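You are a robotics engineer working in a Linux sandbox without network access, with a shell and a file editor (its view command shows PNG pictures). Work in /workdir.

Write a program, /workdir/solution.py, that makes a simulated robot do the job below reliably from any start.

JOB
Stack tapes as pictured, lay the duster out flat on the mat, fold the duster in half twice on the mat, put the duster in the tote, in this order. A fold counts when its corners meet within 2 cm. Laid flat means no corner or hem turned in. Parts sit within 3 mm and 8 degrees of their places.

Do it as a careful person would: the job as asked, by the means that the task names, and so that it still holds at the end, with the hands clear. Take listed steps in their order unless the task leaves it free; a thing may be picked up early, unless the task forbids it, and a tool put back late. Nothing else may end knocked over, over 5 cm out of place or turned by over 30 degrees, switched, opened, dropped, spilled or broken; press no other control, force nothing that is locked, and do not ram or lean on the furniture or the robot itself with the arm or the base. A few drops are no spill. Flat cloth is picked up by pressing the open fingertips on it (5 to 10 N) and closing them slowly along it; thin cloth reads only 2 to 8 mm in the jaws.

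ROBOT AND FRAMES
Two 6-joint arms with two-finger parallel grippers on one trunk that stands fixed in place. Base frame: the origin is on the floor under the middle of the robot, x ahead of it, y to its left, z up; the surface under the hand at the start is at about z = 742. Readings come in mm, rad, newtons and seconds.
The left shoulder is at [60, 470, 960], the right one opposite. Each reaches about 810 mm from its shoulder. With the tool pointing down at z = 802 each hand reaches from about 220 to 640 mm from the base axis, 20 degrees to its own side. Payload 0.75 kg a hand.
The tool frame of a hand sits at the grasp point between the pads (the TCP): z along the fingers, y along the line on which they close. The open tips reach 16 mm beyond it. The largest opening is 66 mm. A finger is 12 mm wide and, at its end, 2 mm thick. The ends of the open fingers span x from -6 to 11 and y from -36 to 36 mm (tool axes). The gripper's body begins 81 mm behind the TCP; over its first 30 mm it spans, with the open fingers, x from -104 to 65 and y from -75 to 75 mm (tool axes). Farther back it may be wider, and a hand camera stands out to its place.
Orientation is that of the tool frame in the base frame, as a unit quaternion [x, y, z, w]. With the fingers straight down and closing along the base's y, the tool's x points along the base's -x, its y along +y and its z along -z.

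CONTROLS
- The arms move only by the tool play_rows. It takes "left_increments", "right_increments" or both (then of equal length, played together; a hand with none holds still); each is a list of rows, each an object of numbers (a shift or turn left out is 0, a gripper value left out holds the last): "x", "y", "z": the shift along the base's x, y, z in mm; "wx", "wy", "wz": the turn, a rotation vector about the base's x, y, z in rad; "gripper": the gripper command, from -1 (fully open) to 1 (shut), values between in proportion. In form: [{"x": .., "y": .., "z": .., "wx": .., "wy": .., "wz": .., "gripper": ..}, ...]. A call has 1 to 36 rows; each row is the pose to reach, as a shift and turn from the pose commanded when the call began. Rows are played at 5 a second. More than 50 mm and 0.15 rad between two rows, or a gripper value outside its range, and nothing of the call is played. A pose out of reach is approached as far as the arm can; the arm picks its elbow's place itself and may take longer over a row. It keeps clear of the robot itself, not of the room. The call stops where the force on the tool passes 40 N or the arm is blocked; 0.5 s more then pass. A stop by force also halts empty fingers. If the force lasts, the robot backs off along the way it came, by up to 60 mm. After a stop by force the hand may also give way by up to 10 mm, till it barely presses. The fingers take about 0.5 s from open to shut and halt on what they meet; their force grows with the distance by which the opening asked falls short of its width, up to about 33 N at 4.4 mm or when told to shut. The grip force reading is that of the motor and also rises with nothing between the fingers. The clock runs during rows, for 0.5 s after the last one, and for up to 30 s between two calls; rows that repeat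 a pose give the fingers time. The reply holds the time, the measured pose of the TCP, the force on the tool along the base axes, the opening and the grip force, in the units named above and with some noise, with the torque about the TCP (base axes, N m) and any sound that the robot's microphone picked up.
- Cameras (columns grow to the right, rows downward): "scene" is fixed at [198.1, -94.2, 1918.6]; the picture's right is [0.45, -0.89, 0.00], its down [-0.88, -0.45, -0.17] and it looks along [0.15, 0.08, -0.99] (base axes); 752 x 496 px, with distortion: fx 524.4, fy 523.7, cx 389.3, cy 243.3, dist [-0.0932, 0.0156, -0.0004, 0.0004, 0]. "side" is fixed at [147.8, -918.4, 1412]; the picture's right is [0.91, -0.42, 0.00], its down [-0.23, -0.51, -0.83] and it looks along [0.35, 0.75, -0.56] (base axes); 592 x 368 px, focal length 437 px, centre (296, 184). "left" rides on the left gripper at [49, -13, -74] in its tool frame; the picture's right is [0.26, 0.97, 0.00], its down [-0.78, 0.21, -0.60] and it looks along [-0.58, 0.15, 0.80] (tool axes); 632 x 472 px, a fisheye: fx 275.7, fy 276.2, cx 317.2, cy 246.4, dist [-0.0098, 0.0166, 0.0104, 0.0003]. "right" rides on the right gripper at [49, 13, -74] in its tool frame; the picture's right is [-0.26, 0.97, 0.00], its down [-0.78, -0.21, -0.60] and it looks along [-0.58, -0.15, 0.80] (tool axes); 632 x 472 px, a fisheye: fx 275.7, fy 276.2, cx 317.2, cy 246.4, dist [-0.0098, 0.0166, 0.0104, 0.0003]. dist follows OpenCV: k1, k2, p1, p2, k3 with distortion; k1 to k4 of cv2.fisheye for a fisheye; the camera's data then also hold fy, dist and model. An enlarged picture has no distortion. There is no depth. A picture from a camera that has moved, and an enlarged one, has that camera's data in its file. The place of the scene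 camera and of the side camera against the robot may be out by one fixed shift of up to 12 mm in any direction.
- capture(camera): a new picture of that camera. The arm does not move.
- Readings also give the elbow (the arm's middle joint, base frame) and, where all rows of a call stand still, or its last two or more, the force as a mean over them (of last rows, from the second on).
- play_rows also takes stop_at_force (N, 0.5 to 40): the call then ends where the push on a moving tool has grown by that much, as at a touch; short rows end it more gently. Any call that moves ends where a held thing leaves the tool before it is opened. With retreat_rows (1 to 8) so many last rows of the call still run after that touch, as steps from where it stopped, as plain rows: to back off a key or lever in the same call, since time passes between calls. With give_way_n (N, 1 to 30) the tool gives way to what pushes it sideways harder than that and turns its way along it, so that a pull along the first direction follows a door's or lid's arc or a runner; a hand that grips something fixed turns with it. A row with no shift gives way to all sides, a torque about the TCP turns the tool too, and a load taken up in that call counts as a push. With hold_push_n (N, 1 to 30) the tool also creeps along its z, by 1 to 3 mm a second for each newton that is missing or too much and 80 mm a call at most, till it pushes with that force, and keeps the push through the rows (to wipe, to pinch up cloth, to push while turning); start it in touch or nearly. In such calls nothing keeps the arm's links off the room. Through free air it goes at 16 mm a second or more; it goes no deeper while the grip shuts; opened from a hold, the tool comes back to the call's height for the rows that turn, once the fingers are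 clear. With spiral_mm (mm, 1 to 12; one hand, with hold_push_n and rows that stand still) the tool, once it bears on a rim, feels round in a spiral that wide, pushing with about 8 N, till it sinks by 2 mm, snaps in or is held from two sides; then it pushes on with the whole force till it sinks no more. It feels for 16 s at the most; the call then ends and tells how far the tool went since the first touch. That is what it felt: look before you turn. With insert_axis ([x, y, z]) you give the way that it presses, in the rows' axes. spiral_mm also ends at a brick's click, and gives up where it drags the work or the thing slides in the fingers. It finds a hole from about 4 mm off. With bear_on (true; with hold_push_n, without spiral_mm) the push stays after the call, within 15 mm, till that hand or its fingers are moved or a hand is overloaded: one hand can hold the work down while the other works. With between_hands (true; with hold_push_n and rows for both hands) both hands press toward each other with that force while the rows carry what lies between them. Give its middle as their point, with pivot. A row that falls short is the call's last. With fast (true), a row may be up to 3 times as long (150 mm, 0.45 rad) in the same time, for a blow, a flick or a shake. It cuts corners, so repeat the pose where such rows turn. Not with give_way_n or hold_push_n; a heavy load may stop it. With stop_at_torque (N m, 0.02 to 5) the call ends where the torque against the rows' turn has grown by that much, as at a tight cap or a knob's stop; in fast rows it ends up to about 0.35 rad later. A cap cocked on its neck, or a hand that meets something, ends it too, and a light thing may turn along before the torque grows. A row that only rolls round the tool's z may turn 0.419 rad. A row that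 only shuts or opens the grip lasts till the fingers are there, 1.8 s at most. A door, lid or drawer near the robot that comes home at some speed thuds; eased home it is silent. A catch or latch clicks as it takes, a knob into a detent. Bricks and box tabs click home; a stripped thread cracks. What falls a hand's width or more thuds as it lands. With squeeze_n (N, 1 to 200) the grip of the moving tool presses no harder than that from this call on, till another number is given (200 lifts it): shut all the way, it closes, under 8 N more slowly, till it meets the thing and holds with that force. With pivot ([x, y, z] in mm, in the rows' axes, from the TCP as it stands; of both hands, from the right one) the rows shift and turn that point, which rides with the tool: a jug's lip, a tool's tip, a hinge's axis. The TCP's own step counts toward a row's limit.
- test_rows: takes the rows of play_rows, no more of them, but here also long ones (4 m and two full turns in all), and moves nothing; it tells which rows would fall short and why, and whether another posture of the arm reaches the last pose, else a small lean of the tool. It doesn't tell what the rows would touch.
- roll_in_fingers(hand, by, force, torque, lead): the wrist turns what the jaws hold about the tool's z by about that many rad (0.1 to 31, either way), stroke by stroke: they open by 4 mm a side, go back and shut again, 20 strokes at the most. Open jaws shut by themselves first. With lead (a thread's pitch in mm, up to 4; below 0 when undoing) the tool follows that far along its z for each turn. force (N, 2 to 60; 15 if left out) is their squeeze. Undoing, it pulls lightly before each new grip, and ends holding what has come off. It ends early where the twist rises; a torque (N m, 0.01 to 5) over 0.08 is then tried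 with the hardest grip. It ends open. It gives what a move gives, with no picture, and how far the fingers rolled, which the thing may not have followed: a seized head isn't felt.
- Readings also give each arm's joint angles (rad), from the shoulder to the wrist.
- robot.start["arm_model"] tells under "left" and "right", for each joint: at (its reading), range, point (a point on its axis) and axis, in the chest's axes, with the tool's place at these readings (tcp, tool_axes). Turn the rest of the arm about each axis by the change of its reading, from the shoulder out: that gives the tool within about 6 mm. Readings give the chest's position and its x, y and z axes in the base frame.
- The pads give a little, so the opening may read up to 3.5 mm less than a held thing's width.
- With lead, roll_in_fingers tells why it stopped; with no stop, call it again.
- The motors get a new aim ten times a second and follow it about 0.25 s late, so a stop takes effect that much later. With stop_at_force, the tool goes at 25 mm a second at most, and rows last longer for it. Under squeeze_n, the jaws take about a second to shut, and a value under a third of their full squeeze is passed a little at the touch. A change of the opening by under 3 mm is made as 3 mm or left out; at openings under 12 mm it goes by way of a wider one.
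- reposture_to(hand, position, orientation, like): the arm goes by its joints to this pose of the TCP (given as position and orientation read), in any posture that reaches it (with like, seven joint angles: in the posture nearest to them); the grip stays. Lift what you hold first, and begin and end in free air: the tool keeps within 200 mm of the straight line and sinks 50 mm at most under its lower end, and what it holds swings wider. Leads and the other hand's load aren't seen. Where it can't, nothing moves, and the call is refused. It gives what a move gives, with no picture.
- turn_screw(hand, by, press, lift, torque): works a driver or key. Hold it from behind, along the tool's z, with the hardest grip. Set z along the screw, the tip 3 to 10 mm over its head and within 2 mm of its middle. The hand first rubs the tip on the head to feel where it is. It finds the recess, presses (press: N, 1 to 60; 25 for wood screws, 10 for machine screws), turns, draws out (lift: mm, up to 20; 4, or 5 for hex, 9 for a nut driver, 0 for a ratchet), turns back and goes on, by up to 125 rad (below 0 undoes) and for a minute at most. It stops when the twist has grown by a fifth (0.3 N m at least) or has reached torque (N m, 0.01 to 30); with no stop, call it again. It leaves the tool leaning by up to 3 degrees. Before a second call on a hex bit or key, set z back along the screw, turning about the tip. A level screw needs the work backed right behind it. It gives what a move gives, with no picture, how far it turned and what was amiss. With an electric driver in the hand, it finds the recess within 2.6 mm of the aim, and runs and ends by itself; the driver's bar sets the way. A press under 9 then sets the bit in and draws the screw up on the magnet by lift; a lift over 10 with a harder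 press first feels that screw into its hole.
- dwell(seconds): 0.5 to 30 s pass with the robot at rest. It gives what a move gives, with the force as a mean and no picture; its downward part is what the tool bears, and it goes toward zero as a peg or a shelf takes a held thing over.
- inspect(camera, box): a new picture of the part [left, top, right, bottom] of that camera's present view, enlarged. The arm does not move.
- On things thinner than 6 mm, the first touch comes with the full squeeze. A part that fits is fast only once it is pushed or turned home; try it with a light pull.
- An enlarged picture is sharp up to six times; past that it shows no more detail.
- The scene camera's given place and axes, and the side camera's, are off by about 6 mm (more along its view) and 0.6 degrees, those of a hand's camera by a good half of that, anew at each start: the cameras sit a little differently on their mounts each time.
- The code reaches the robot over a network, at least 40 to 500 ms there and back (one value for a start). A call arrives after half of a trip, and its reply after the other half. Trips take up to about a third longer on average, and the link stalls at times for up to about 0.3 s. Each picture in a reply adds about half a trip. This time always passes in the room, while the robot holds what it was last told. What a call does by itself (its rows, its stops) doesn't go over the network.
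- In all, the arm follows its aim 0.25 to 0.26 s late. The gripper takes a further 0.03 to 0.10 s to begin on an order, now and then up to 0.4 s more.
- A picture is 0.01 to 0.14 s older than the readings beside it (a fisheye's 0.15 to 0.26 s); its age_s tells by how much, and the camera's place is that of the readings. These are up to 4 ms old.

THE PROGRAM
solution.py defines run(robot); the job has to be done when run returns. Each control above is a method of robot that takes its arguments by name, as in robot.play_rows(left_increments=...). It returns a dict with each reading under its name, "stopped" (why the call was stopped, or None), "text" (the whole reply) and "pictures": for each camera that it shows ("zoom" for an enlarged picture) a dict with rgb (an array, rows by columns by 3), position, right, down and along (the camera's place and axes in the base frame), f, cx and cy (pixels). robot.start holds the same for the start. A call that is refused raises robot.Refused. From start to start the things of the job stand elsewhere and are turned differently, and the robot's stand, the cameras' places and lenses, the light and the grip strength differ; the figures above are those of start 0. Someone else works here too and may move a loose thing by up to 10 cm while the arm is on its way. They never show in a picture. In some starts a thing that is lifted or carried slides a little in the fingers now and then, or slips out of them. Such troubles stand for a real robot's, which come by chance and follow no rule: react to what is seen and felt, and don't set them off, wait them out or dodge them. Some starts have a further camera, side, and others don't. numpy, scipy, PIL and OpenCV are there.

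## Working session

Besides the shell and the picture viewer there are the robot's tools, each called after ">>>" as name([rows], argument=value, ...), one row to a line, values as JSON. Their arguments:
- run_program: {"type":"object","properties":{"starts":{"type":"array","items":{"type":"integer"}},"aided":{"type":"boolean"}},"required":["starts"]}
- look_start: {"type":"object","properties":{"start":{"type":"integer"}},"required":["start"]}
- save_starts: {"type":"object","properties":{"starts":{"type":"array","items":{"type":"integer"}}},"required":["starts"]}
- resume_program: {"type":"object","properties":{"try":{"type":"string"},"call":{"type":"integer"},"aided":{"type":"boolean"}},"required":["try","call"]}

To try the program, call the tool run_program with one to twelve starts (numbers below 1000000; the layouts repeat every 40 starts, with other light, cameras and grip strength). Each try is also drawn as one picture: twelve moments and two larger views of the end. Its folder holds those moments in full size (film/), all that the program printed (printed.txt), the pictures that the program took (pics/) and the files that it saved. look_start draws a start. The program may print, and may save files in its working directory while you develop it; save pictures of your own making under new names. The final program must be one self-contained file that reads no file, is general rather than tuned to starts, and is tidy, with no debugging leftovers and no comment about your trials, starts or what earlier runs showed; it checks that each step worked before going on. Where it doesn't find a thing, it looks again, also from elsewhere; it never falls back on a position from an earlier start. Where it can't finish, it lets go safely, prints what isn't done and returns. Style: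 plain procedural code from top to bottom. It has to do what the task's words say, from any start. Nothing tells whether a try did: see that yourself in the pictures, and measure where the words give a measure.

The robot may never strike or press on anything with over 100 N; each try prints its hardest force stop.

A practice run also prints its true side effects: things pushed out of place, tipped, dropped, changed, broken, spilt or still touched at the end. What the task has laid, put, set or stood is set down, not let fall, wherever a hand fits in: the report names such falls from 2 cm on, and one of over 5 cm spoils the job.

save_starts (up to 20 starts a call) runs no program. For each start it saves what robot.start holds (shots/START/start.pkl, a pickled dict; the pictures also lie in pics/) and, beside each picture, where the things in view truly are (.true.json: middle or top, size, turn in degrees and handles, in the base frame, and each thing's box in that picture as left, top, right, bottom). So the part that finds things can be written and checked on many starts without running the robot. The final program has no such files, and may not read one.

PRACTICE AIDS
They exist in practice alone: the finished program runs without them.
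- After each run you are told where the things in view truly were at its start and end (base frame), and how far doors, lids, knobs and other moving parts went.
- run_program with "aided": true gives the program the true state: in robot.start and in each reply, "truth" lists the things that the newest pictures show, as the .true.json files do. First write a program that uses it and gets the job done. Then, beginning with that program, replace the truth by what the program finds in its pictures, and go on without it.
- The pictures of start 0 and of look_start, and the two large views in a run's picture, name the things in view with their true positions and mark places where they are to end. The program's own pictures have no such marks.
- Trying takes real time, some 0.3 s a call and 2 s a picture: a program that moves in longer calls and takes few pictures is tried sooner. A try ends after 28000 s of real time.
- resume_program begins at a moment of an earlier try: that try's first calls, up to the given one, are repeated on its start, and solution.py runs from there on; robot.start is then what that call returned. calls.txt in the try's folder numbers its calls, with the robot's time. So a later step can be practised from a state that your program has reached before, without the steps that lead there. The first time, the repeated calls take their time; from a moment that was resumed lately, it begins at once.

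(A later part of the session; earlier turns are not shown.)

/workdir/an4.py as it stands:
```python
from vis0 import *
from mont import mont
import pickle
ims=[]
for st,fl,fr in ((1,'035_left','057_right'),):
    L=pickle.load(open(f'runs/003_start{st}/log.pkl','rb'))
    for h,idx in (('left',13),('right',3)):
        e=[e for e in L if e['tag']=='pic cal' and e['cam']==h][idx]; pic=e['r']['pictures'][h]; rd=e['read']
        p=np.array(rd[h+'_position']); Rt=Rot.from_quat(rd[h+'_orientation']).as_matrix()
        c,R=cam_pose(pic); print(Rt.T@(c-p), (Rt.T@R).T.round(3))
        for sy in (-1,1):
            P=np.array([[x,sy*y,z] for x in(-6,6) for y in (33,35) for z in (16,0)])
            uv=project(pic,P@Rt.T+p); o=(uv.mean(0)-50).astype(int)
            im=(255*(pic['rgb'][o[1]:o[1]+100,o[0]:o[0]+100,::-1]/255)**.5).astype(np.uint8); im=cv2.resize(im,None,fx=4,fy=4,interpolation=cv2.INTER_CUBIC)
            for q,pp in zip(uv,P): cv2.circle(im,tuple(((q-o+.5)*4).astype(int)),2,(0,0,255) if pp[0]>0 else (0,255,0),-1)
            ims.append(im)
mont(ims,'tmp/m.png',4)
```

```bash
cd /workdir && wc -l src/*.py full.py && cat full.py && cat src/e_tapes.py
```

```text
    48 src/a_head.py
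   173 src/b_geom.py
   251 src/c_arm.py
   192 src/d_calib.py
   119 src/dev.py
   362 src/e_tapes.py
   181 src/f_cloth.py
   258 src/g_grip.py
   235 src/h_spread.py
   297 src/i_fold.py
   139 src/j_job.py
     7 full.py
  2262 total
real_run = run
@guarded
def run(robot):
    DEV['limit'] = 2000; DEV['limit2'] = 1800
    k = int(round(robot.start['left_position'][0] * 10)) % 2
    DEV['sweeps'] = [(28, 34, 40), (32, 37, 42)][k]
    real_run(robot)
# ---------------------------------------------------------------- seeing the tapes and the tote

def colour_of(rgb):
    """A colour's name, by its hue, which glare does not change."""
    red, green, blue = rgb - rgb.min()
    if max(red, green, blue) < (0.38 if blue > max(red, green) else 0.17) * (rgb.max() + 20):
        return "black"
    return "blue" if blue > max(red, green) else "green" if green > 2 * red else "red" if red > 2.5 * green else "yellow"


def circle(centre, radius, rotation=np.eye(3), count=48):
    angles = np.linspace(0, 2 * np.pi, count, endpoint=False)
    return centre + radius * np.column_stack([np.cos(angles), np.sin(angles), 0 * angles]) @ rotation.T


def colour_around(pic, centre):
    """The colour of most of the face of a tape whose top has this centre."""
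    pixels = project(pic, circle(centre, 23.5))
    colours = np.column_stack([sample(smooth(pic["rgb"][..., i], 1), pixels) for i in range(3)])
    names = [colour_of(rgb) for rgb in colours if np.isfinite(rgb).all()] or [None]
    return max(set(names), key=names.count)


def core_shade(colours):
    """Brightness in which a tape's cardboard core stands out from its face, whatever its colour."""
    return np.log(np.maximum(colours.min(-1), 0) + 15)


def peg_shade(colours):
    """Brightness in which the peg's top stands out from the chamfer round it."""
    return 3 * np.log(np.maximum(colours[..., :2].mean(-1), 0) + 15)


def tape_evidence(shade_at):
    """Along one radius: a core brighter than the hole, and either brighter than the face or a rim further out."""
    hole, core, face, rim, beyond = (shade_at(radius) for radius in (13.9, 16.7, 19.5, 26.5, 31.5))
    return np.clip(core - hole, -0.3, 0.3) + np.clip(np.maximum(core - face, abs(rim - beyond) - abs(face - rim)), -0.3, 0.3)


def held_tape_evidence(shade_at):
    """Along one radius: a core brighter than the face, whatever shows through the hole."""
    return np.clip(2 * (shade_at(16.7) - shade_at(19.3)), -0.6, 0.6)


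def peg_evidence(shade_at):
    """Along one radius: an even top, a darker chamfer and then something else."""
    middle, top, chamfer, beyond = (shade_at(radius) for radius in (7.5, 10.0, 12.7, 15.6))
    return 1.3 * np.clip(top - chamfer - abs(middle - top), -0.3, 0.3) + 0.7 * np.minimum(abs(beyond - chamfer), 0.3)


def find_rings(pic, shade, evidence, middle, half, z):
    """Centres of the round things on the level z near middle that give evidence all round, best first."""
    step, margin = 0.8, 42
    colours, origin = plan_view(pic, middle, np.add(half, margin * step), z, step)
    values = shade(smooth(colours, 0.6))
    rows, columns = np.subtract(values.shape, 2 * margin)

    def shifted(offset):
        row, column = margin + np.round(offset / step).astype(int)
        return values[row:row + rows, column:column + columns]

    score = smooth(np.mean([evidence(lambda radius: shifted(radius * heading(angle)))
                            for angle in np.linspace(0, 2 * np.pi, 24, endpoint=False)], axis=0), 0.8)
    peaks = np.argwhere((score > 0.33) & (score == cv2.dilate(score, np.ones((51, 51), np.uint8))))
    if DEV.get('scores') is not None: DEV['scores'].append(np.sort(score[score == cv2.dilate(score, np.ones((51, 51), np.uint8))])[::-1][:6])  # DEV
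    return [at(origin + step * (peak + margin), z) for peak in sorted(peaks, key=lambda peak: -score[tuple(peak)])]


def fit_ring(pic, shade, radius, centre, rotation, freedoms):
    """Refine the pose of a circle that is bright within; freedoms lists the shifts (0 to 2) and turns (3 to 5) to vary."""
    values = smooth(shade(pic["rgb"].astype(np.float32)), 1.0)

    def posed(free):
        change = np.zeros(6)
        change[freedoms] = free
        return centre + rotation @ change[:3], rotation @ turn(change[3:] / 20)

    def contrast(free):
        place, axes = posed(free)
        inner, outer = (sample(values, project(pic, circle(place, radius + gap, axes))) for gap in (-0.6, 0.6))
        return np.nan_to_num(np.tanh(1.5 * (inner - outer))).mean()

    free = np.zeros(len(freedoms))
    for size in (2.0, 0.7):
        simplex = np.vstack([free, free + size * np.eye(len(free))])
        free = minimize(lambda v: -contrast(v), free, method="Nelder-Mead",
                        options=dict(initial_simplex=simplex, xatol=0.03, fatol=1e-4)).x
    return (*posed(free), contrast(free))


def find_tapes(pic, middle, half, z=MAT_Z + TAPE_HEIGHT - 1):
    """The centre of each tape's top, by colour."""
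    tapes = {}
    for centre in find_rings(pic, core_shade, tape_evidence, middle, half, z):
        tapes.setdefault(colour_around(pic, centre), centre)
    return tapes


def find_tote(pic):
    """The tote's middle and the yaw of its long side, or None."""
    colours, origin = plan_view(pic, on_mat(0, -335), 330, TOTE_RIM_Z, 2.0)
    red, green, blue = np.moveaxis(colours, -1, 0)
    mask = ((blue - red > 0.3 * (blue + 15)) & (blue > green)).astype(np.uint8)
    mask = cv2.morphologyEx(mask, cv2.MORPH_OPEN, np.ones((2, 2), np.uint8))
    for contour in cv2.findContours(mask, cv2.RETR_EXTERNAL, cv2.CHAIN_APPROX_SIMPLE)[0]:
        middle, size, angle = cv2.minAreaRect((origin + 2 * contour[:, 0, ::-1] - 1).astype(np.float32))
        if max(size) > 200 and DEV.get('scores') is not None: DEV['scores'].append(np.round(size))  # DEV
        if np.allclose(sorted(size)[::-1], 2 * TOTE_HALF, atol=22):
            return np.array(middle), wrap(np.radians(angle + 90 * (size[1] > size[0])), np.pi)
    return None


def tote_point(x, y):
    middle, yaw = state["tote"]
    return middle + x * heading(yaw) + y * across(heading(yaw))


def see_tote():
    """Clear the view and note where the tote stands now."""
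    park()
    for pic in (lambda: look("scene"), lambda: look_closely(at(on_mat(0, -335), MAT_Z), 330), lambda: look("right")):
        state["tote"] = find_tote(pic())
        if state["tote"]:
            return
    raise Unfinished("the tote was not found")


def is_stacked(level):
    """Whether the tape of this level shows on the peg."""
    top = at(tote_point(-PEG_OFFSET, 0), TOTE_FLOOR_Z + (level + 1) * TAPE_HEIGHT)
    return colour_around(look_closely(top, 90), top) == TAPE_ORDER[level]


def see_tapes(colour):
    """The loose tapes, searched for until the one of this colour is among them."""
    tapes = {}
    for camera, y in (("scene", 330), ("scene", -160), ("left", 350), ("left", 80), ("right", -100), ("right", -335)):
        middle = at(on_mat(0, y), MAT_Z)
        if camera in HANDS:
            move({camera: [reaching(camera, at(on_mat(0, y), 940))]}, step=45, rest=2)
        found = find_tapes(look(camera) if camera in HANDS else look_closely(middle, 330), middle, (220, 290))
        tapes.update({name: top for name, top in found.items() if norm(top[:2] - tote_point(-PEG_OFFSET, 0)) > 30})
        park()
        if colour in tapes:
            return tapes
    raise Unfinished("the %s tape was not found" % colour)


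# ---------------------------------------------------------------- stacking the tapes

def handover_spot():
    """A place on the mat that both hands reach."""
    return np.array([on_mat(-130, 0)[0], state["shoulder"]["right"][1] + 455])


def tape_grip(hand, top, obstacles):
    """The rotation in which the hand can take the tape with most room for its fingers, or None."""
    obstacles = obstacles[norm(obstacles - top[:2]) > TAPE_RADIUS + 3]
    spot = at(handover_spot(), MAT_Z)
    needed = least_lean(hand, spot, outward(hand, spot), spare=30) if hand == "left" else 0.0
    options = []
    for twist in np.linspace(-1.5, 1.5, 21):
        yaw = outward(hand, top) + twist
        least = least_lean(hand, at(top, MAT_Z), yaw, most=0.6, spare=14)
        if least is None:
            continue
        room = min(norm(obstacles - top[:2] - side * 36 * across(heading(yaw))).min() for side in (-1, 1))
        for back in np.arange(0, 0.81, 0.1):        # close to the robot's body the hand has to lean away from it
            pose = tip_pose(at(top, MAT_Z), tool(yaw, max(least, needed) - back))
            if clear_of_body(pose) and in_reach(hand, pose):
                options.append((max(0, 17 - room) + 2 * abs(twist) + 5 * least + 25 * back, yaw, max(least, needed) - back))
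                break
    return tool(*min(options)[1:]) if options else None


def obstacles_round(colour, tapes):
    """Points on the outline of everything that a finger should not land on."""
    walls = [(-160, -115), (160, -115), (160, 115), (-160, 115), (-160, -115), (-70, -115), (-70, 115)]
    parts = [line(tote_point(*a), tote_point(*b), 60) for a, b in zip(walls, walls[1:])]
    parts.append(circle(at(tote_point(-PEG_OFFSET, 0), 0), TAPE_RADIUS)[:, :2])
    parts += [circle(top, TAPE_RADIUS)[:, :2] for name, top in tapes.items() if name != colour]
    duster = cloth_outline(state["scene"], on_mat(0, 100), (260, 560))
    return np.vstack(parts + ([] if duster is None else [duster]))


def holds_tape(hand):
    return 50 < grip_width(hand) < 61


def held_tape(hand):
    """The pose of the held tape's top."""
    place, rotation = where(hand)
    return place + rotation @ state["held"][0], rotation @ state["held"][1]


def note_held_tape(hand, top, axes):
    place, rotation = where(hand)
    state["held"] = rotation.T @ (top - place), rotation.T @ axes


def measure_held_tape(hand, pic):
    """See how the tape sits in the fingers now."""
    top, axes = held_tape(hand)
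    guesses = [centre for drop in (0, 4, 8, 12, -4)
               for centre in find_rings(pic, core_shade, held_tape_evidence, top, 14, top[2] - drop)[:1]]
    fits = [fit_ring(pic, core_shade, CORE_RADIUS, centre, axes, [0, 1, 2, 4]) for centre in guesses]
    if fits:
        note_held_tape(hand, *max(fits, key=lambda fit: fit[2])[:2])
    note('held', hand, len(fits), state['held'][0], np.degrees(np.arcsin(state['held'][1][0, 2])).round(1), [round(float(f[2]), 2) for f in fits])  # DEV


def tape_pose(hand, xy, z):
    """The hand's pose that holds the tape level over xy with its underside at z."""
    rotation = turn(outward(hand, xy) * UP) @ state["held"][1].T
    return at(xy, z + TAPE_HEIGHT) - rotation @ state["held"][0], rotation


def carry_tape(hand, stops, step=30.0, rest=0, **options):
    """Take the tape through stops (xy, underside); tells whether it is still held."""
    move({hand: [tape_pose(hand, *stop) for stop in stops]}, step, rest, **options)
    return holds_tape(hand)


def underside(hand):
    return held_tape(hand)[0][2] - TAPE_HEIGHT


def pick_tape(hand, colour, tapes):
    """Grip the tape across its rim; tells whether that worked."""
    for _ in range(4):
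        top = tapes[colour]
        rotation = tape_grip(hand, top, obstacles_round(colour, tapes))
        if rotation is None:
            return False
        route = [reaching(hand, at(top, 860), yaw_of(rotation))] if tip(hand)[2] > 860 else []
        move({hand: route + [tip_pose(top + 42 * UP, rotation)]}, rest=1, widths={hand: OPENING})
        seen = find_tapes(look(hand), top, 130)
        note('pick', hand, colour, top, seen.get(colour), 'twist %.2f' % wrap(yaw_of(rotation) - outward(hand, top)), 'lean %.2f' % norm(tilt_of(rotation)))  # DEV
        if colour not in seen:
            return False
        tapes.update(seen)
        if norm(seen[colour] - top) < 10:
            break
    else:
        return False
    top = tapes[colour]
    grip = at(top[:2] + 1.5 * heading(outward(hand, top)), top[2] - 15)
    trust_reading(hand)
    move({hand: [tip_pose(grip + 25 * UP, rotation)]}, step=12, rest=1)
    settle({hand: tip_pose(grip + 23 * UP, rotation)}, 2.0, 5.0, 2)
    trust_reading(hand)
    move({hand: [tip_pose(grip, rotation)]}, step=12, rest=1, stop_at_force=20)
    show(hand, 'round tape %s' % grip)  # DEV
    if tip(hand)[2] > grip[2] + 6:
        return False
    set_grip({hand: 0.0}, 3)
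    note_held_tape(hand, top, turn(yaw_of(rotation) * UP))
    return holds_tape(hand)


def lower_tape(hand, xy, z):
    """Lower the held tape until its underside rests at z; tells whether it got there."""
    for _ in range(3):
        state["aim"][hand][0][2] = read_pose(hand)[0][2]
        if not carry_tape(hand, [(xy, z - 1.5)], 10, 1, stop_at_force=20):
            return False
        show(hand, 'lowered %.1f' % (underside(hand) - z))  # DEV
        if underside(hand) < z + 3:
            return True
    return False


def hand_over_tape():
    """The left hand sets its tape down where the right one reaches it, or else where it can take it afresh; that place, or None."""
    spot, here = handover_spot(), held_tape("left")[0][:2]
    if not in_reach("left", tape_pose("left", spot, MAT_Z)):
        spot = on_mat(-100, 150)
    if not carry_tape("left", [(here, MAT_Z + 50), ((spot[0], 0.7 * here[1] + 0.3 * spot[1]), MAT_Z + 42), (spot, MAT_Z + 30)], rest=1):
        return None
    measure_held_tape("left", look("left"))
    lower_tape("left", spot, MAT_Z)
    return spot if holds_tape("left") else None
def put_tape_down(hand):
    """Set the held tape down on the mat, coming from above."""
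    here, spot = held_tape(hand)[0][:2], handover_spot()
    if carry_tape(hand, [(here, PEG_TOP_Z + 30), (spot, PEG_TOP_Z + 30), (spot, MAT_Z + 25)]):
        lower_tape(hand, spot, MAT_Z)


def find_peg():
    """With a tape in the right hand, look straight down on the peg; its place, or None."""
    rough = tote_point(-PEG_OFFSET, 0)
    view, here = rough + 45 * heading(outward("right", rough)), held_tape("right")[0][:2]
    beside = view + unit(here - view) * min(norm(here - view), 170)
    way = [(here, MAT_Z + 50), (beside, MAT_Z + 60)] if underside("right") < PEG_TOP_Z else []
    if not carry_tape("right", way + [(beside if way else here, PEG_TOP_Z + 35), (view, PEG_TOP_Z + 24)], rest=1):
        return None
    pic = look("right")
    measure_held_tape("right", pic)
    keep_pic('peg', pic)  # DEV
    for centre in find_rings(pic, peg_shade, peg_evidence, rough, 20, PEG_TOP_Z):
        return fit_ring(pic, peg_shade, PEG_TOP_RADIUS, centre, np.eye(3), [0, 1])[0][:2]
    return None


def thread_tape(level):
    """Slide the right hand's tape down the peg onto the stack; tells whether it got there."""
    for _ in range(4):
        peg = find_peg()
        note('peg', peg, tote_point(-PEG_OFFSET, 0))  # DEV
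        if not holds_tape("right"):
            return False
        if peg is None:
            carry_tape("right", [(on_mat(-100, -100), PEG_TOP_Z + 30)])
            state["tote"] = find_tote(look("scene")) or state["tote"]
            continue
        trust_reading("right")
        carry_tape("right", [(peg, PEG_TOP_Z + 12)], 20, 1)
        settle({"right": tape_pose("right", peg, PEG_TOP_Z + 7)}, 1.2, 4.0, 3)
        trust_reading("right")
        note('over peg', held_tape('right')[0] - at(peg, PEG_TOP_Z + 19))  # DEV
        if not carry_tape("right", [(peg, PEG_TOP_Z - 12)], 7, 1, stop_at_force=15):
            return False
        note('on peg', held_tape('right')[0] - at(peg, PEG_TOP_Z + 19)); show('right')  # DEV
        if underside("right") < PEG_TOP_Z - 7 and lower_tape("right", peg, TOTE_FLOOR_Z + level * TAPE_HEIGHT):
            return True
        carry_tape("right", [(held_tape("right")[0][:2], PEG_TOP_Z + 40)], 15)
    if holds_tape("right"):
        put_tape_down("right")
    return False


def leave_tape(hand):
    """Open the hand and lift it straight off."""
    if grip_width(hand) < 62:
        set_grip({hand: OPENING}, 2)
    here, yaw = tip(hand), yaw_of(aimed(hand)[1])
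    move({hand: [raised(aimed(hand), 40), reaching(hand, at(here, max(here[2] + 40, 875)), yaw)]}, step=25)


def stack_tape(level):
    colour = TAPE_ORDER[level]
    for _ in range(8):
        see_tote()
        if is_stacked(level):
            return
        state["scene"] = look("scene")
        tapes = see_tapes(colour)
        top = tapes[colour]
        if least_lean("right", at(top, MAT_Z), outward("right", top), most=0.2, spare=8) is None:
            spot = hand_over_tape() if pick_tape("left", colour, tapes) else None
            leave_tape("left")
            if spot is None or norm(spot - handover_spot()) > 1:
                continue
            tapes[colour] = at(spot, MAT_Z + TAPE_HEIGHT)
            park()
        if pick_tape("right", colour, tapes):
            thread_tape(level)
        leave_tape("right")
    raise Unfinished("the %s tape could not be put on the peg" % colour)
```

```bash
cd /workdir && cat src/a_head.py src/j_job.py src/dev.py
```

```text
"""Stack four tape rolls on the tote's peg, spread the duster, fold it twice and put it in the tote.

Lengths are mm, angles rad. A pose is a pair (position, rotation matrix). The mat is the common
reference: the scene camera and both arms are calibrated against its edges, and all places below
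are in that frame unless they are called "read" (as the motors report them).
"""
import cv2
import numpy as np
from scipy.ndimage import gaussian_filter1d, map_coordinates
from scipy.optimize import least_squares, minimize
from scipy.spatial.transform import Rotation

HANDS = ("left", "right")
OTHER = {"left": "right", "right": "left"}
SIDE = {"left": 1.0, "right": -1.0}
UP = np.array([0.0, 0.0, 1.0])

TABLE_Z, MAT_Z = 740.0, 742.0
MAT_HALF = np.array([180.0, 190.0])
TOTE_HALF, TOTE_FLOOR_Z, TOTE_RIM_Z = np.array([160.0, 115.0]), 744.0, 765.0
COMPARTMENT_X = 45.0                    # the middle of the tote's free compartment, along its long side
PEG_OFFSET, PEG_TOP_Z, PEG_TOP_RADIUS = 116.0, 824.0, 11.3
TAPE_ORDER = ("black", "red", "green", "yellow")        # from the bottom up, as the leaflet pictures it
TAPE_RADIUS, TAPE_HEIGHT, CORE_RADIUS = 29.0, 19.0, 17.6
DUSTER_SIDE, TWILL_PITCH = 316.0, 13.7  # the pitch of the weave's diagonal ribs is taken along a hem
UPPER_ARM, FOREARM, WRIST_TO_TCP = 305.9, 300.0, 199.7
OPENING = 66.0
BODY_FRONT_X, BODY_TOP_Z = 175.0, 860.0
GRIPPER_HULL = np.array([(x, side * y, z) for side in (-1, 1) for x, y, z in
                         ((65, 78, -81), (-20, 78, -81), (-109, 35, -81), (75, 20, -70), (10, 55, -55), (60, 60, -150))])
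GRIP_MARGIN = 8.0                       # how far outside the cloth's edge the outer finger lands
HEM_SPAN, PLEAT_SPAN = 28.0, 60.0       # the narrow opening stands a hem up uncreased; the wide one takes a stiff pleat
INSET = 30                              # a hem is held this far from its corner, which a grip would leave curled
WIDE_HOLD = 215                         # held closer together than this, a hem lets the duster's sides fall in
TAB = 12.0                              # how far a held edge falls beyond the fingers when they let go
HANG = 302.0                            # how much of the duster hangs below a held hem
FOLD_SKEW = 0.6                         # how far the folded duster's long side is turned from straight ahead
MEET = 20.0                             # how close the corners of a fold have to lie
FOLD_ATTEMPTS = 8
TIP = np.array([5.0, 0.0, 16.0])        # midway between the fingertips, in the tool frame

state = {}


class Unfinished(Exception):
    """A step cannot be completed."""


# ---------------------------------------------------------------- the job

def is_oblong(outline, length, under, over):
    """Whether the outline is an oblong of this length and half the duster's width, no side being so much under or over."""
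    corners = fit_box(outline)
    excess = np.sort(sides_of(corners)) - np.repeat([DUSTER_SIDE / 2, length], 2)
    note('folded? open %.3f' % openness(outline), 'sides', sides_of(corners), 'stray %.1f' % box_misfit(outline, corners)[1], 'at', from_mat(corners).round().tolist())  # DEV
    return -under < excess.min() and excess.max() < over and box_misfit(outline, corners)[1] < under


def stacked_corners(outline, towards, hem, z):
    """The corners that lie stacked towards a bearing: the top one, then those that stick out; or None."""
    top = top_corner(outline, towards, hem, z)
    if top is None:
        note('SEEN no top')  # DEV
        return None
    return np.array([top] + [at(outline[(outline @ heading(towards + aside)).argmax()], 0) for aside in (-0.4, 0.4)])


def corners_meet(points, below, within):
    """Whether stacked corners lie within this distance of each other, and of a corner that was seen below them, if any."""
    if points is None:
        return False
    note('SEEN spread %.0f' % norm(points[:, None] - points).max(), 'below', below is not None and norm(points - at(below, 0)).round())  # DEV
    points = points if below is None else np.vstack([points, at(below, 0)])
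    return norm(points[:, None] - points).max() < within
def is_folded_once(outline, yaw, below):
    """Whether the duster lies smoothly in half, its open hem facing against yaw."""
    return (is_oblong(outline, DUSTER_SIDE, 19, 16) and openness(outline) > 0.475
            and all(corners_meet(stacked_corners(outline, yaw + SIDE[hand] * 0.75 * np.pi, "near", MAT_Z + 5), below.get(hand), MEET + 3)
                    for hand in HANDS))
def square_up(outline, yaw, level, below=None):
    """Tells whether the four corners meet, the last crease facing against yaw; a top one that lies short is first slid out."""
    side = SIDE[open_hand()]
    for last_look in (False, True):
        points = stacked_corners(outline, yaw + side * np.pi / 4, "far", level + 9)
        if points is None or not is_oblong(outline, DUSTER_SIDE / 2, 28, 16):
            return False
        if corners_meet(points, below, MEET - 2):
            return True
        short = (points[1:].mean(0) - points[0])[:2]
        if last_look or norm(short) < 8:
            return False
        place = points[0, :2] - 17 * (heading(yaw) + side * across(heading(yaw)))
        hand = "left" if place[1] > 0 else "right"
        rotation = reaching(hand, at(place, level - 10), state["tote"][1] if level > MAT_Z else None)[1]
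        travel = np.clip(norm(short) - 4, 6, 14) * unit(short)
        note('NUDGE', travel @ np.array([heading(yaw), side * across(heading(yaw))]).T)  # DEV
        pat({hand: (place, rotation)}, {hand: travel}, {hand: place + travel}, level + 5)
        outline = see_duster()[1]
        f2_report('NUD') if 'duster' in DEV['truth'] else 0  # DEV
def fold_twice(outline):
    """Fold the flat duster twice; tells whether its corners meet."""
    note_weave(outline)
    tc('FLAT')  # DEV
    below = fold_once(outline)
    if not below:
        return False
    yaw, outline = hem_yaw(below), see_duster()[1]
    state["stack"] = below["left"]
    f1_report('F1') if 'duster' in DEV['truth'] else 0  # DEV
    for sweep in DEV.get('sweeps', (29, 35, 41)):
        if not is_folded_once(outline, yaw, below):
            break
        below, outline = fold_again(outline, sweep) or {}, see_duster()[1]
        if below:
            state["stack"] = below[open_hand()]
            f2_report('F2') if 'duster' in DEV['truth'] else 0  # DEV
            return square_up(outline, hem_yaw(below), MAT_Z, below[open_hand()])
    return False


def stow_duster():
    """Put the folded duster in the tote; tells whether it lies in there, and whether its corners still meet."""
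    see_tote()
    for _ in range(3):
        yaw = put_in_tote(see_duster()[1])
        see_tote()
        outline = see_duster()[1]
        if abs(from_compartment(outline)).max() < TOTE_HALF[1] + 3:
            f2_report('END') if 'duster' in DEV['truth'] else 0  # DEV
            return True, yaw is not None and square_up(outline, yaw, TOTE_FLOOR_Z)
        if overhang(outline.mean(0)) > 0 or not square_up(outline, hem_yaw(near_end(outline)), MAT_Z):
            break
    return False, False


def fold_and_stow(steps):
    """Lay the duster flat, fold it and put it in the tote, starting afresh where it goes askew; steps lists what is left."""
    all_steps, stowed = list(steps), 0
    for attempts_left in range(FOLD_ATTEMPTS - 1, -1, -1):
        steps[:] = all_steps
        take_from_tote()
        outline = lay_flat()
        steps.pop(0)
        if not fold_twice(outline):
            note('F. ok False')  # DEV
            continue
        steps.pop(0)
        del state["stack"]
        inside, neat = stow_duster()
        note('STOW', inside, neat)  # DEV
        stowed += inside
        if inside and (neat or stowed == 3 or attempts_left < 3):
            steps[:] = [] if neat else ["keep the duster's corners within 2 cm of each other in the tote"]
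            return
        if time.time() - DEV['t0'] > DEV.get('limit2', 1e9): return  # DEV


def let_go():
    """Set down what the hands hold and take them clear."""
    for hand in HANDS:
        if holds_tape(hand) and "held" in state:
            put_tape_down(hand)
            leave_tape(hand)
    holding = [hand for hand in HANDS if holds_cloth([hand])]
    if holding:
        give_up(holding)
    park()


def run(robot):
    steps = ["stack the tapes", "lay the duster flat", "fold the duster twice", "put the duster in the tote"]
    begin(robot)
    try:
        calibrate()
        for level in range(len(TAPE_ORDER)):
            stack_tape(level)
        steps.pop(0)
        fold_and_stow(steps)
    except (Unfinished, robot.Refused) as trouble:
        print("Stopped:", trouble)
        try:
            let_go()
        except robot.Refused as refusal:
            print("The hands could not be taken clear:", refusal)
    print("Not done: " + "; ".join(steps) if steps else "Done: the tapes are stacked and the folded duster is in the tote.")


# ---------------------------------------------------------------- DEV ONLY
import time, pickle, sys, traceback, os
np.set_printoptions(suppress=True, linewidth=200, precision=1)
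DEV = {'t0': time.time(), 'n': 0, 'truth': {}, 'log': None}
def note(*a):
    if DEV['log'] is None: DEV['log'] = open('notes.txt', 'w')
    print('[%d %.0fs %.0fr]' % (DEV['n'], state['reading'].get('time_s', 0), time.time() - DEV['t0']), *a, file=DEV['log'], flush=True)
class Spy:
    def __init__(s, r): s.r = r; s.start = r.start; s.Refused = r.Refused
    def __getattr__(s, n):
        f = getattr(s.r, n)
        def g(**k):
            DEV['n'] += 1
            r = f(**k)
            for t in r.get('truth') or []:
                DEV['truth'][t['name'] + ('_box' if t['name'] == 'tote' and 'centre' in t else '')] = t
            if r.get('stopped'): note('stopped:', r['stopped'], r.get('left_joint angles'), r.get('right_joint angles'))
            if min(r.get(h + '_joint angles', [1] * 4)[3] for h in HANDS) < 0.55: note('low elbow', [r[h + '_joint angles'][3] for h in HANDS])
            extra = [l for l in r['text'].split('\n') if not l.startswith(('left_', 'right_', 'chest', 'time_s', 'taken', 'stopped')) and 'times; it' not in l and 'joints allow' not in l and 'stops so far' not in l]
            if extra: note('said:', ' | '.join(extra))
            return r
        return g
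def show(hand, tag=''):
    r = state['reading']; p, R = where(hand); a = aimed(hand)
    note(tag, hand, 'tip', tip(hand), 'lag', p - a[0], np.degrees(turn_between(a[1], R)), 'F', r.get(hand + '_mean force', r[hand + '_wrist_force']), 'w', grip_width(hand), 'gf', r[hand + '_grip_force'])
def true_to_world(p):
    m = DEV['truth']['mat']; p = np.array(p, float)
    return at(on_mat(*(p[:2] - m['top'][:2])), p[2])
def true_corners():
    return np.array([true_to_world(p) for p in DEV['truth']['duster']['own_corners']])
def keep(name, obj):
    pickle.dump(obj, open(name + '.pkl', 'wb'))
def keep_pic(name, pic, **k):
    q = {a: b for a, b in pic.items() if a != 'rgb'}; q['png'] = cv2.imencode('.png', pic['rgb'])[1]
    keep('%03d_%s' % (DEV['n'], name), dict(pic=q, truth=dict(DEV['truth']), mat=state.get('mat'), **k))
def keep_state(name='state'):
    st = {k: v for k, v in state.items() if k not in ('robot', 'reading', 'views', 'fingers')}
    st['views'] = {h: [{a: b for a, b in p.items() if a != 'rgb'} for p in state['views'][h]] for h in HANDS}
    st['fingers'] = {h: ({a: b for a, b in p.items() if a != 'rgb'}, e) for h, (p, e) in state['fingers'].items()}
    keep('%03d_%s' % (DEV['n'], name), (st, DEV['truth'], DEV['n']))
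def load_state(robot, path):
    st, tr, n = pickle.load(open(path, 'rb')); state['missed'] = []; state['cut'] = {}; state.update(st); state['robot'] = robot; state['reading'] = robot.start; DEV['truth'] = tr; DEV['n'] = n
def cal_report():
    note('mat', state['mat'][0], np.degrees(state['mat'][1]), 'true', DEV['truth'].get('mat', {}).get('top'), 'scene', state['scene_pose'][0] - given_pose(state['scene'])[0], np.degrees(turn_between(given_pose(state['scene'])[1], state['scene_pose'][1])))
    for h in HANDS:
        e = state['errors'][h]
        ms = [edge_misfit(p, p['edge'], hand_camera_pose(p, e)) for p in state['views'][h]]
        p, ed = state['fingers'][h]
        note(h, np.degrees(e[:9]), e[9:15], np.degrees(e[15:]), [(len(m), round(float(np.median(abs(m))), 2)) for m in ms], 'fing %.2f' % np.median(abs(edge_misfit(p, ed, mounted(camera_in_tool(p), e)))))


def guarded(f):
    def g(robot):
        try: f(Spy(robot))
        except Exception as e:
            note(traceback.format_exc()); print('EXC', repr(e), traceback.extract_tb(e.__traceback__)[-1][1:3])
    return g
def log_cloth(pic, outline):
    if 'duster' in DEV['truth']:
        keep_pic('cloth', pic, outline=outline, corners=true_corners(), tag=DEV.get('tag'))
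        note('cloth open %.2f' % openness(outline), DEV['truth']['duster']['lies_open'], np.c_[from_mat(true_corners()), true_corners()[:, 2]].round().astype(int).tolist())
    else:
        keep_pic('cloth', pic, outline=outline, tag=DEV.get('tag')); note('cloth open %.2f' % openness(outline))
    keep_state()
def log_pinch(hand, grip):
    note('pinch', hand, from_mat(grip[0]), 'off', tip(hand) - at(grip[0], MAT_Z), 'lean %.2f' % norm(tilt_of(where(hand)[1])), 'w', grip_width(hand))
def snap(hand, tag, box=(200, 70, 460, 270)):
    keep_pic('p_' + tag, dict(state['robot'].inspect(camera=hand, box=list(box))['pictures']['zoom']))
def named_corners(o):
    c = fit_box(o); m = from_mat(c) - from_mat(c).mean(0)
    return {k: c[np.argmax(m @ v)] for k, v in dict(nl=(-1, 1), nr=(-1, -1), fl=(1, 1), fr=(1, -1)).items()}
def probe(poses):
    args = {}
    for h, pose in poses.items():
        pose = as_read(h, pose); place, rot = state['aim'][h]
        args[h + '_increments'] = [dict(zip(("x", "y", "z", "wx", "wy", "wz"), np.r_[pose[0] - place, turn_between(rot, pose[1])].tolist()))]
    return state['robot'].r.test_rows(**args)['text'][:230].replace('\n', ' | ')
def short_end(o):
    c = fit_box(o); sides = [(c[k], c[k - 1]) for k in range(4) if norm(c[k] - c[k - 1]) < 230]
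    a, b = min(sides, key=lambda s: s[0][0] + s[1][0])
    return dict(left=a, right=b) if a[1] > b[1] else dict(left=b, right=a)
def variant():
    p = '/workdir/tmp/variant'; k = int(open(p).read()); open(p, 'w').write(str(k + 1)); return k
def tc(tag=''):
    if 'duster' not in DEV['truth']: return
    look('scene'); c = true_corners()
    note(tag, np.c_[from_mat(c), c[:, 2]].round().astype(int).tolist(), 'spread %.0f' % norm(c[:, None] - c[None]).max())
def zoom_corners(tag):
    c = true_corners()
    done = []
    for p in c:
        if all(norm(p - q) > 60 for q in done):
            done.append(p); keep_pic('p_' + tag, look_closely(at(p, MAT_Z), 55), corners=c)
def pairs():
    c = true_corners(); m = np.c_[from_mat(c), c[:, 2]]
    k = min(([(0, 1), (3, 2)], [(0, 3), (1, 2)]), key=lambda ps: sum(norm(c[a] - c[b]) for a, b in ps))
    note('PAIRS', [((m[a] - m[b]).round().tolist(), round(float(norm(c[a] - c[b])))) for a, b in k], c[:, 2].tolist())
def f1_report(tag):
    if 'duster' not in DEV['truth']: return
    look('scene'); c = true_corners(); m = np.c_[c[:, :2] @ fold_axes().T, c[:, 2] - 743]
    top = DEV['top']; bot = [i for i in range(4) if i not in top]
    L2, L3 = sorted(top, key=lambda i: -m[i, 0]); L1, L4 = sorted(bot, key=lambda i: -m[i, 0]); DEV['L'] = [L1, L2, L3, L4]; DEV.pop('axes', 0)
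    note('REP', tag, '2-1', (m[L2] - m[L1])[:2].round(), 'z', m[[L1, L2], 2].round(), '3-4', (m[L3] - m[L4])[:2].round(), 'z', m[[L4, L3], 2].round(), 'pairs %.0f %.0f' % (norm(m[L2] - m[L1]), norm(m[L3] - m[L4])))
def f2_report(tag):
    if 'duster' not in DEV['truth']: return
    look('scene'); c = true_corners(); m = np.c_[c[:, :2] @ fold_axes(c).T, c[:, 2] - 743][DEV['L']]
    note('REP', tag, ' '.join('(%3.0f %3.0f %2.0f)' % (*(p - m[0])[:2], p[2]) for p in m[1:]), 'z1 %.0f' % m[0, 2], 'all %.0f' % norm(m[:, None] - m[None]).max(), 'at', from_mat(c[DEV['L'][0]]).round())
def mark_top():
    if 'duster' not in DEV['truth']: return
    look('scene'); DEV['top'] = list(np.argsort(-true_corners()[:, 2])[:2])
def fold_axes(c=None):
    if c is not None and 'axes' in DEV: return DEV['axes']
    s = SIDE[open_hand()]; a = heading(s * FOLD_SKEW)
    if c is not None and from_mat(c)[:, 1].mean() < -200: a = heading(state['tote'][1] - DEV.get('sense', 1) * np.pi / 2)
    return np.array([a, s * across(a)])
def held_report(tag):
    if 'duster' not in DEV['truth']: return
    look('scene'); c = true_corners()[DEV['L']]; h = open_hand(); way = heading(held_hem()[1]); ax = np.array([way, SIDE[h] * across(way)])
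    note('REP', tag, 'from tip', [np.r_[ax @ (p - tip(h))[:2], p[2] - tip(h)[2]].round().astype(int).tolist() for p in c], 'span %.0f' % norm(tip('left') - tip('right')), [grip_width(h) for h in HANDS])
```

```bash
cd /workdir && ls runs/104_start164 | head -30; ls runs/104_start164/pics | head -30; head -30 runs/104_start164/notes.txt | cut -c1-220; cat tmp/lib.py; cat tmp/an4.py
```

```text
066_peg.pkl
100_peg.pkl
135_peg.pkl
148_cloth.pkl
148_state.pkl
150_cloth.pkl
150_state.pkl
168_cloth.pkl
168_state.pkl
192_cloth.pkl
192_state.pkl
220_cloth.pkl
220_state.pkl
238_cloth.pkl
238_state.pkl
266_cloth.pkl
266_state.pkl
295_cloth.pkl
295_state.pkl
323_cloth.pkl
323_state.pkl
339_cloth.pkl
339_state.pkl
364_mid.pkl
366_p_left.pkl
367_p_right.pkl
370_low.pkl
377_cloth.pkl
377_state.pkl
379_p_top.pkl
000_left.json
000_left.png
000_right.json
000_right.png
000_scene.json
000_scene.png
000_side.json
000_side.png
002_scene.json
002_scene.png
003_zoom.json
003_zoom.png
005_left.json
005_left.png
008_left.json
008_left.png
010_left.json
010_left.png
013_left.json
013_left.png
015_left.json
015_left.png
018_left.json
018_left.png
022_right.json
022_right.png
024_right.json
024_right.png
027_right.json
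027_right.png
[29 49s 51r] frame shift [11.9 14.4  0. ]
[37 53s 60r] pick left red [406.9 249.8 760. ] [405.7 249.4 760. ] twist 0.00 lean 0.04
[39 57s 63r] round tape [407.  248.6 745. ] left tip [404.4 250.6 743.5] lag [-2.5  1.8 -1.6] [0.4 0.6 0.2] F [-3.2, 3.7, 4.3] w 66.0 gf 0.0
[42 62s 69r] held left 2 [2.6 0.7 0.1] 0.5 [0.58, 0.58]
[43 64s 70r] lowered 0.8 left tip [334.7  -8.6 745.9] lag [-0.3  4.6  2.2] [ 0.3  0.6 -0.2] F [-7.1, 12.2, 5.8] w 56.9 gf 24.5
[48 75s 79r] pick right red [337.  -15.1 761. ] [336.6  -8.3 760. ] twist 0.00 lean 0.00
[51 78s 82r] stopped: stopped in row 3 (right hand): the force on the tool changed by as much as was asked; the commanded pose now lies on the row's line, as far along as the tool got [-0.152, -0.374, 0.0, 2.152, 0.028, 
[51 80s 82r] round tape [337.4  -7.  745. ] right tip [338.   -3.1 762.1] lag [0. 0. 0.] [0. 0. 0.] F [-0.9, -2.1, 4.4] w 66.0 gf 0.1
[60 91s 99r] pick right red [389.8  -1.8 760. ] [390.2  -0.6 760. ] twist 0.00 lean 0.04
[63 96s 101r] round tape [391.1   0.6 745. ] right tip [392.8   2.4 748.9] lag [1.6 1.6 4. ] [ 0.7 -0.4 -0.3] F [-0.1, 0.6, 2.7] w 66.0 gf 0.1
[66 101s 108r] held right 3 [12.2  0.4  3. ] -4.0 [0.79, 0.79, 0.79]
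[66 101s 108r] peg [ 351.2 -353.1] [ 349.2 -350.2]
[70 106s 112r] over peg [-1.5  1.2  6.6]
[71 108s 113r] on peg [  1.8   1.  -10.2]
[71 108s 113r]  right tip [ 360.6 -349.5  820.4] lag [1.8 1.1 1.9] [-0.  -0.3 -0.1] F [-0.6, -0.1, 3.3] w 55.4 gf 22.2
[72 111s 115r] lowered -2.7 right tip [ 360.6 -348.8  766.9] lag [ 1.7  1.7 -1.1] [ 0.2 -0.2  0.3] F [0.3, 0.0, 2.6] w 55.4 gf 22.5
[83 119s 127r] pick left green [399.7 370.6 760. ] [398.5 370.2 760. ] twist 0.00 lean 0.04
[85 123s 129r] round tape [400.  369.8 745. ] left tip [397.6 369.6 744.3] lag [-2.3 -0.1 -0.7] [-0.2  0.2 -0.2] F [-0.9, 0.1, 4.2] w 66.0 gf 0.0
[88 128s 135r] held left 1 [ 4.7 -0.  -1.9] -2.5 [0.58]
[89 131s 137r] lowered 2.5 left tip [335.1 -11.6 745.6] lag [-2.   3.7  3.9] [ 0.9  0.5 -0.4] F [-5.4, 8.9, 7.0] w 56.4 gf 23.3
[94 142s 145r] pick right green [337.  -15.1 761. ] [336.6 -10.7 760. ] twist 0.00 lean 0.00
[97 146s 147r] round tape [337.4  -9.4 745. ] right tip [339.2  -6.3 748.2] lag [1.7 3.  3.2] [ 0.5 -0.2 -0. ] F [0.6, 0.6, 2.1] w 66.0 gf 0.0
[100 152s 154r] held right 3 [11.1 -0.5  1.8] -0.6 [0.81, 0.81, 0.81]
[100 152s 154r] peg [ 351.  -353.1] [ 349.2 -350.2]
[103 155s 157r] over peg [ 0.1 -0.3  6.6]
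[104 157s 158r] on peg [  0.7  -0.  -10.9]
[104 157s 158r]  right tip [ 357.3 -350.5  818. ] lag [0.7 0.  1.2] [-0.3 -0.3 -0.1] F [0.6, -0.4, 1.7] w 55.9 gf 23.8
[105 159s 160r] lowered -1.3 right tip [ 356.  -350.7  785.6] lag [-0.6 -0.2  0.2] [-0.2 -0.2  0.2] F [-0.2, -0.4, 2.8] w 55.9 gf 24.3
[116 168s 173r] pick left yellow [306.9 200.2 760. ] [305.7 200.6 760. ] twist 0.00 lean 0.04
[118 172s 175r] round tape [306.7 199.5 745. ] left tip [305.3 201.1 744.3] lag [-1.4  1.6 -0.8] [ 0.2  0.  -0. ] F [-0.7, -0.2, 2.0] w 66.0 gf 0.1
import sys, glob, pickle
src = ''.join(open(f).read() for f in sorted(glob.glob('/workdir/src/[a-z]_*.py'))) + open('/workdir/src/dev.py').read()
exec(compile(src, 'src', 'exec'))
def note(*a): pass
def load(f):
    d = pickle.load(open(f, 'rb')); p = d['pic']; p['rgb'] = cv2.imdecode(p['png'], 1); state['mat'] = d['mat']; return d
exec(open('/workdir/tmp/lib.py').read())
import json
def jpic(f):
    p=json.load(open(f[:-4]+'.json')); p['rgb']=cv2.imread(f)[...,::-1].copy(); p['pose']=given_pose(p); return p
if __name__=='__main__':
    p=jpic('/workdir/runs/102_start89/pics/004_scene.png')
    oe=mat_edge
    def mat_edge(pic,pose,w,mat=None):
        e=oe(pic,pose,w,mat); print(w,mat,len(e[0])); return e
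    print(find_mat(p))
    g=p['rgb'].min(2); print(np.percentile(g,88), g[260,400], g[380,400], g[170,400], g[260,510], g[450,400])
```

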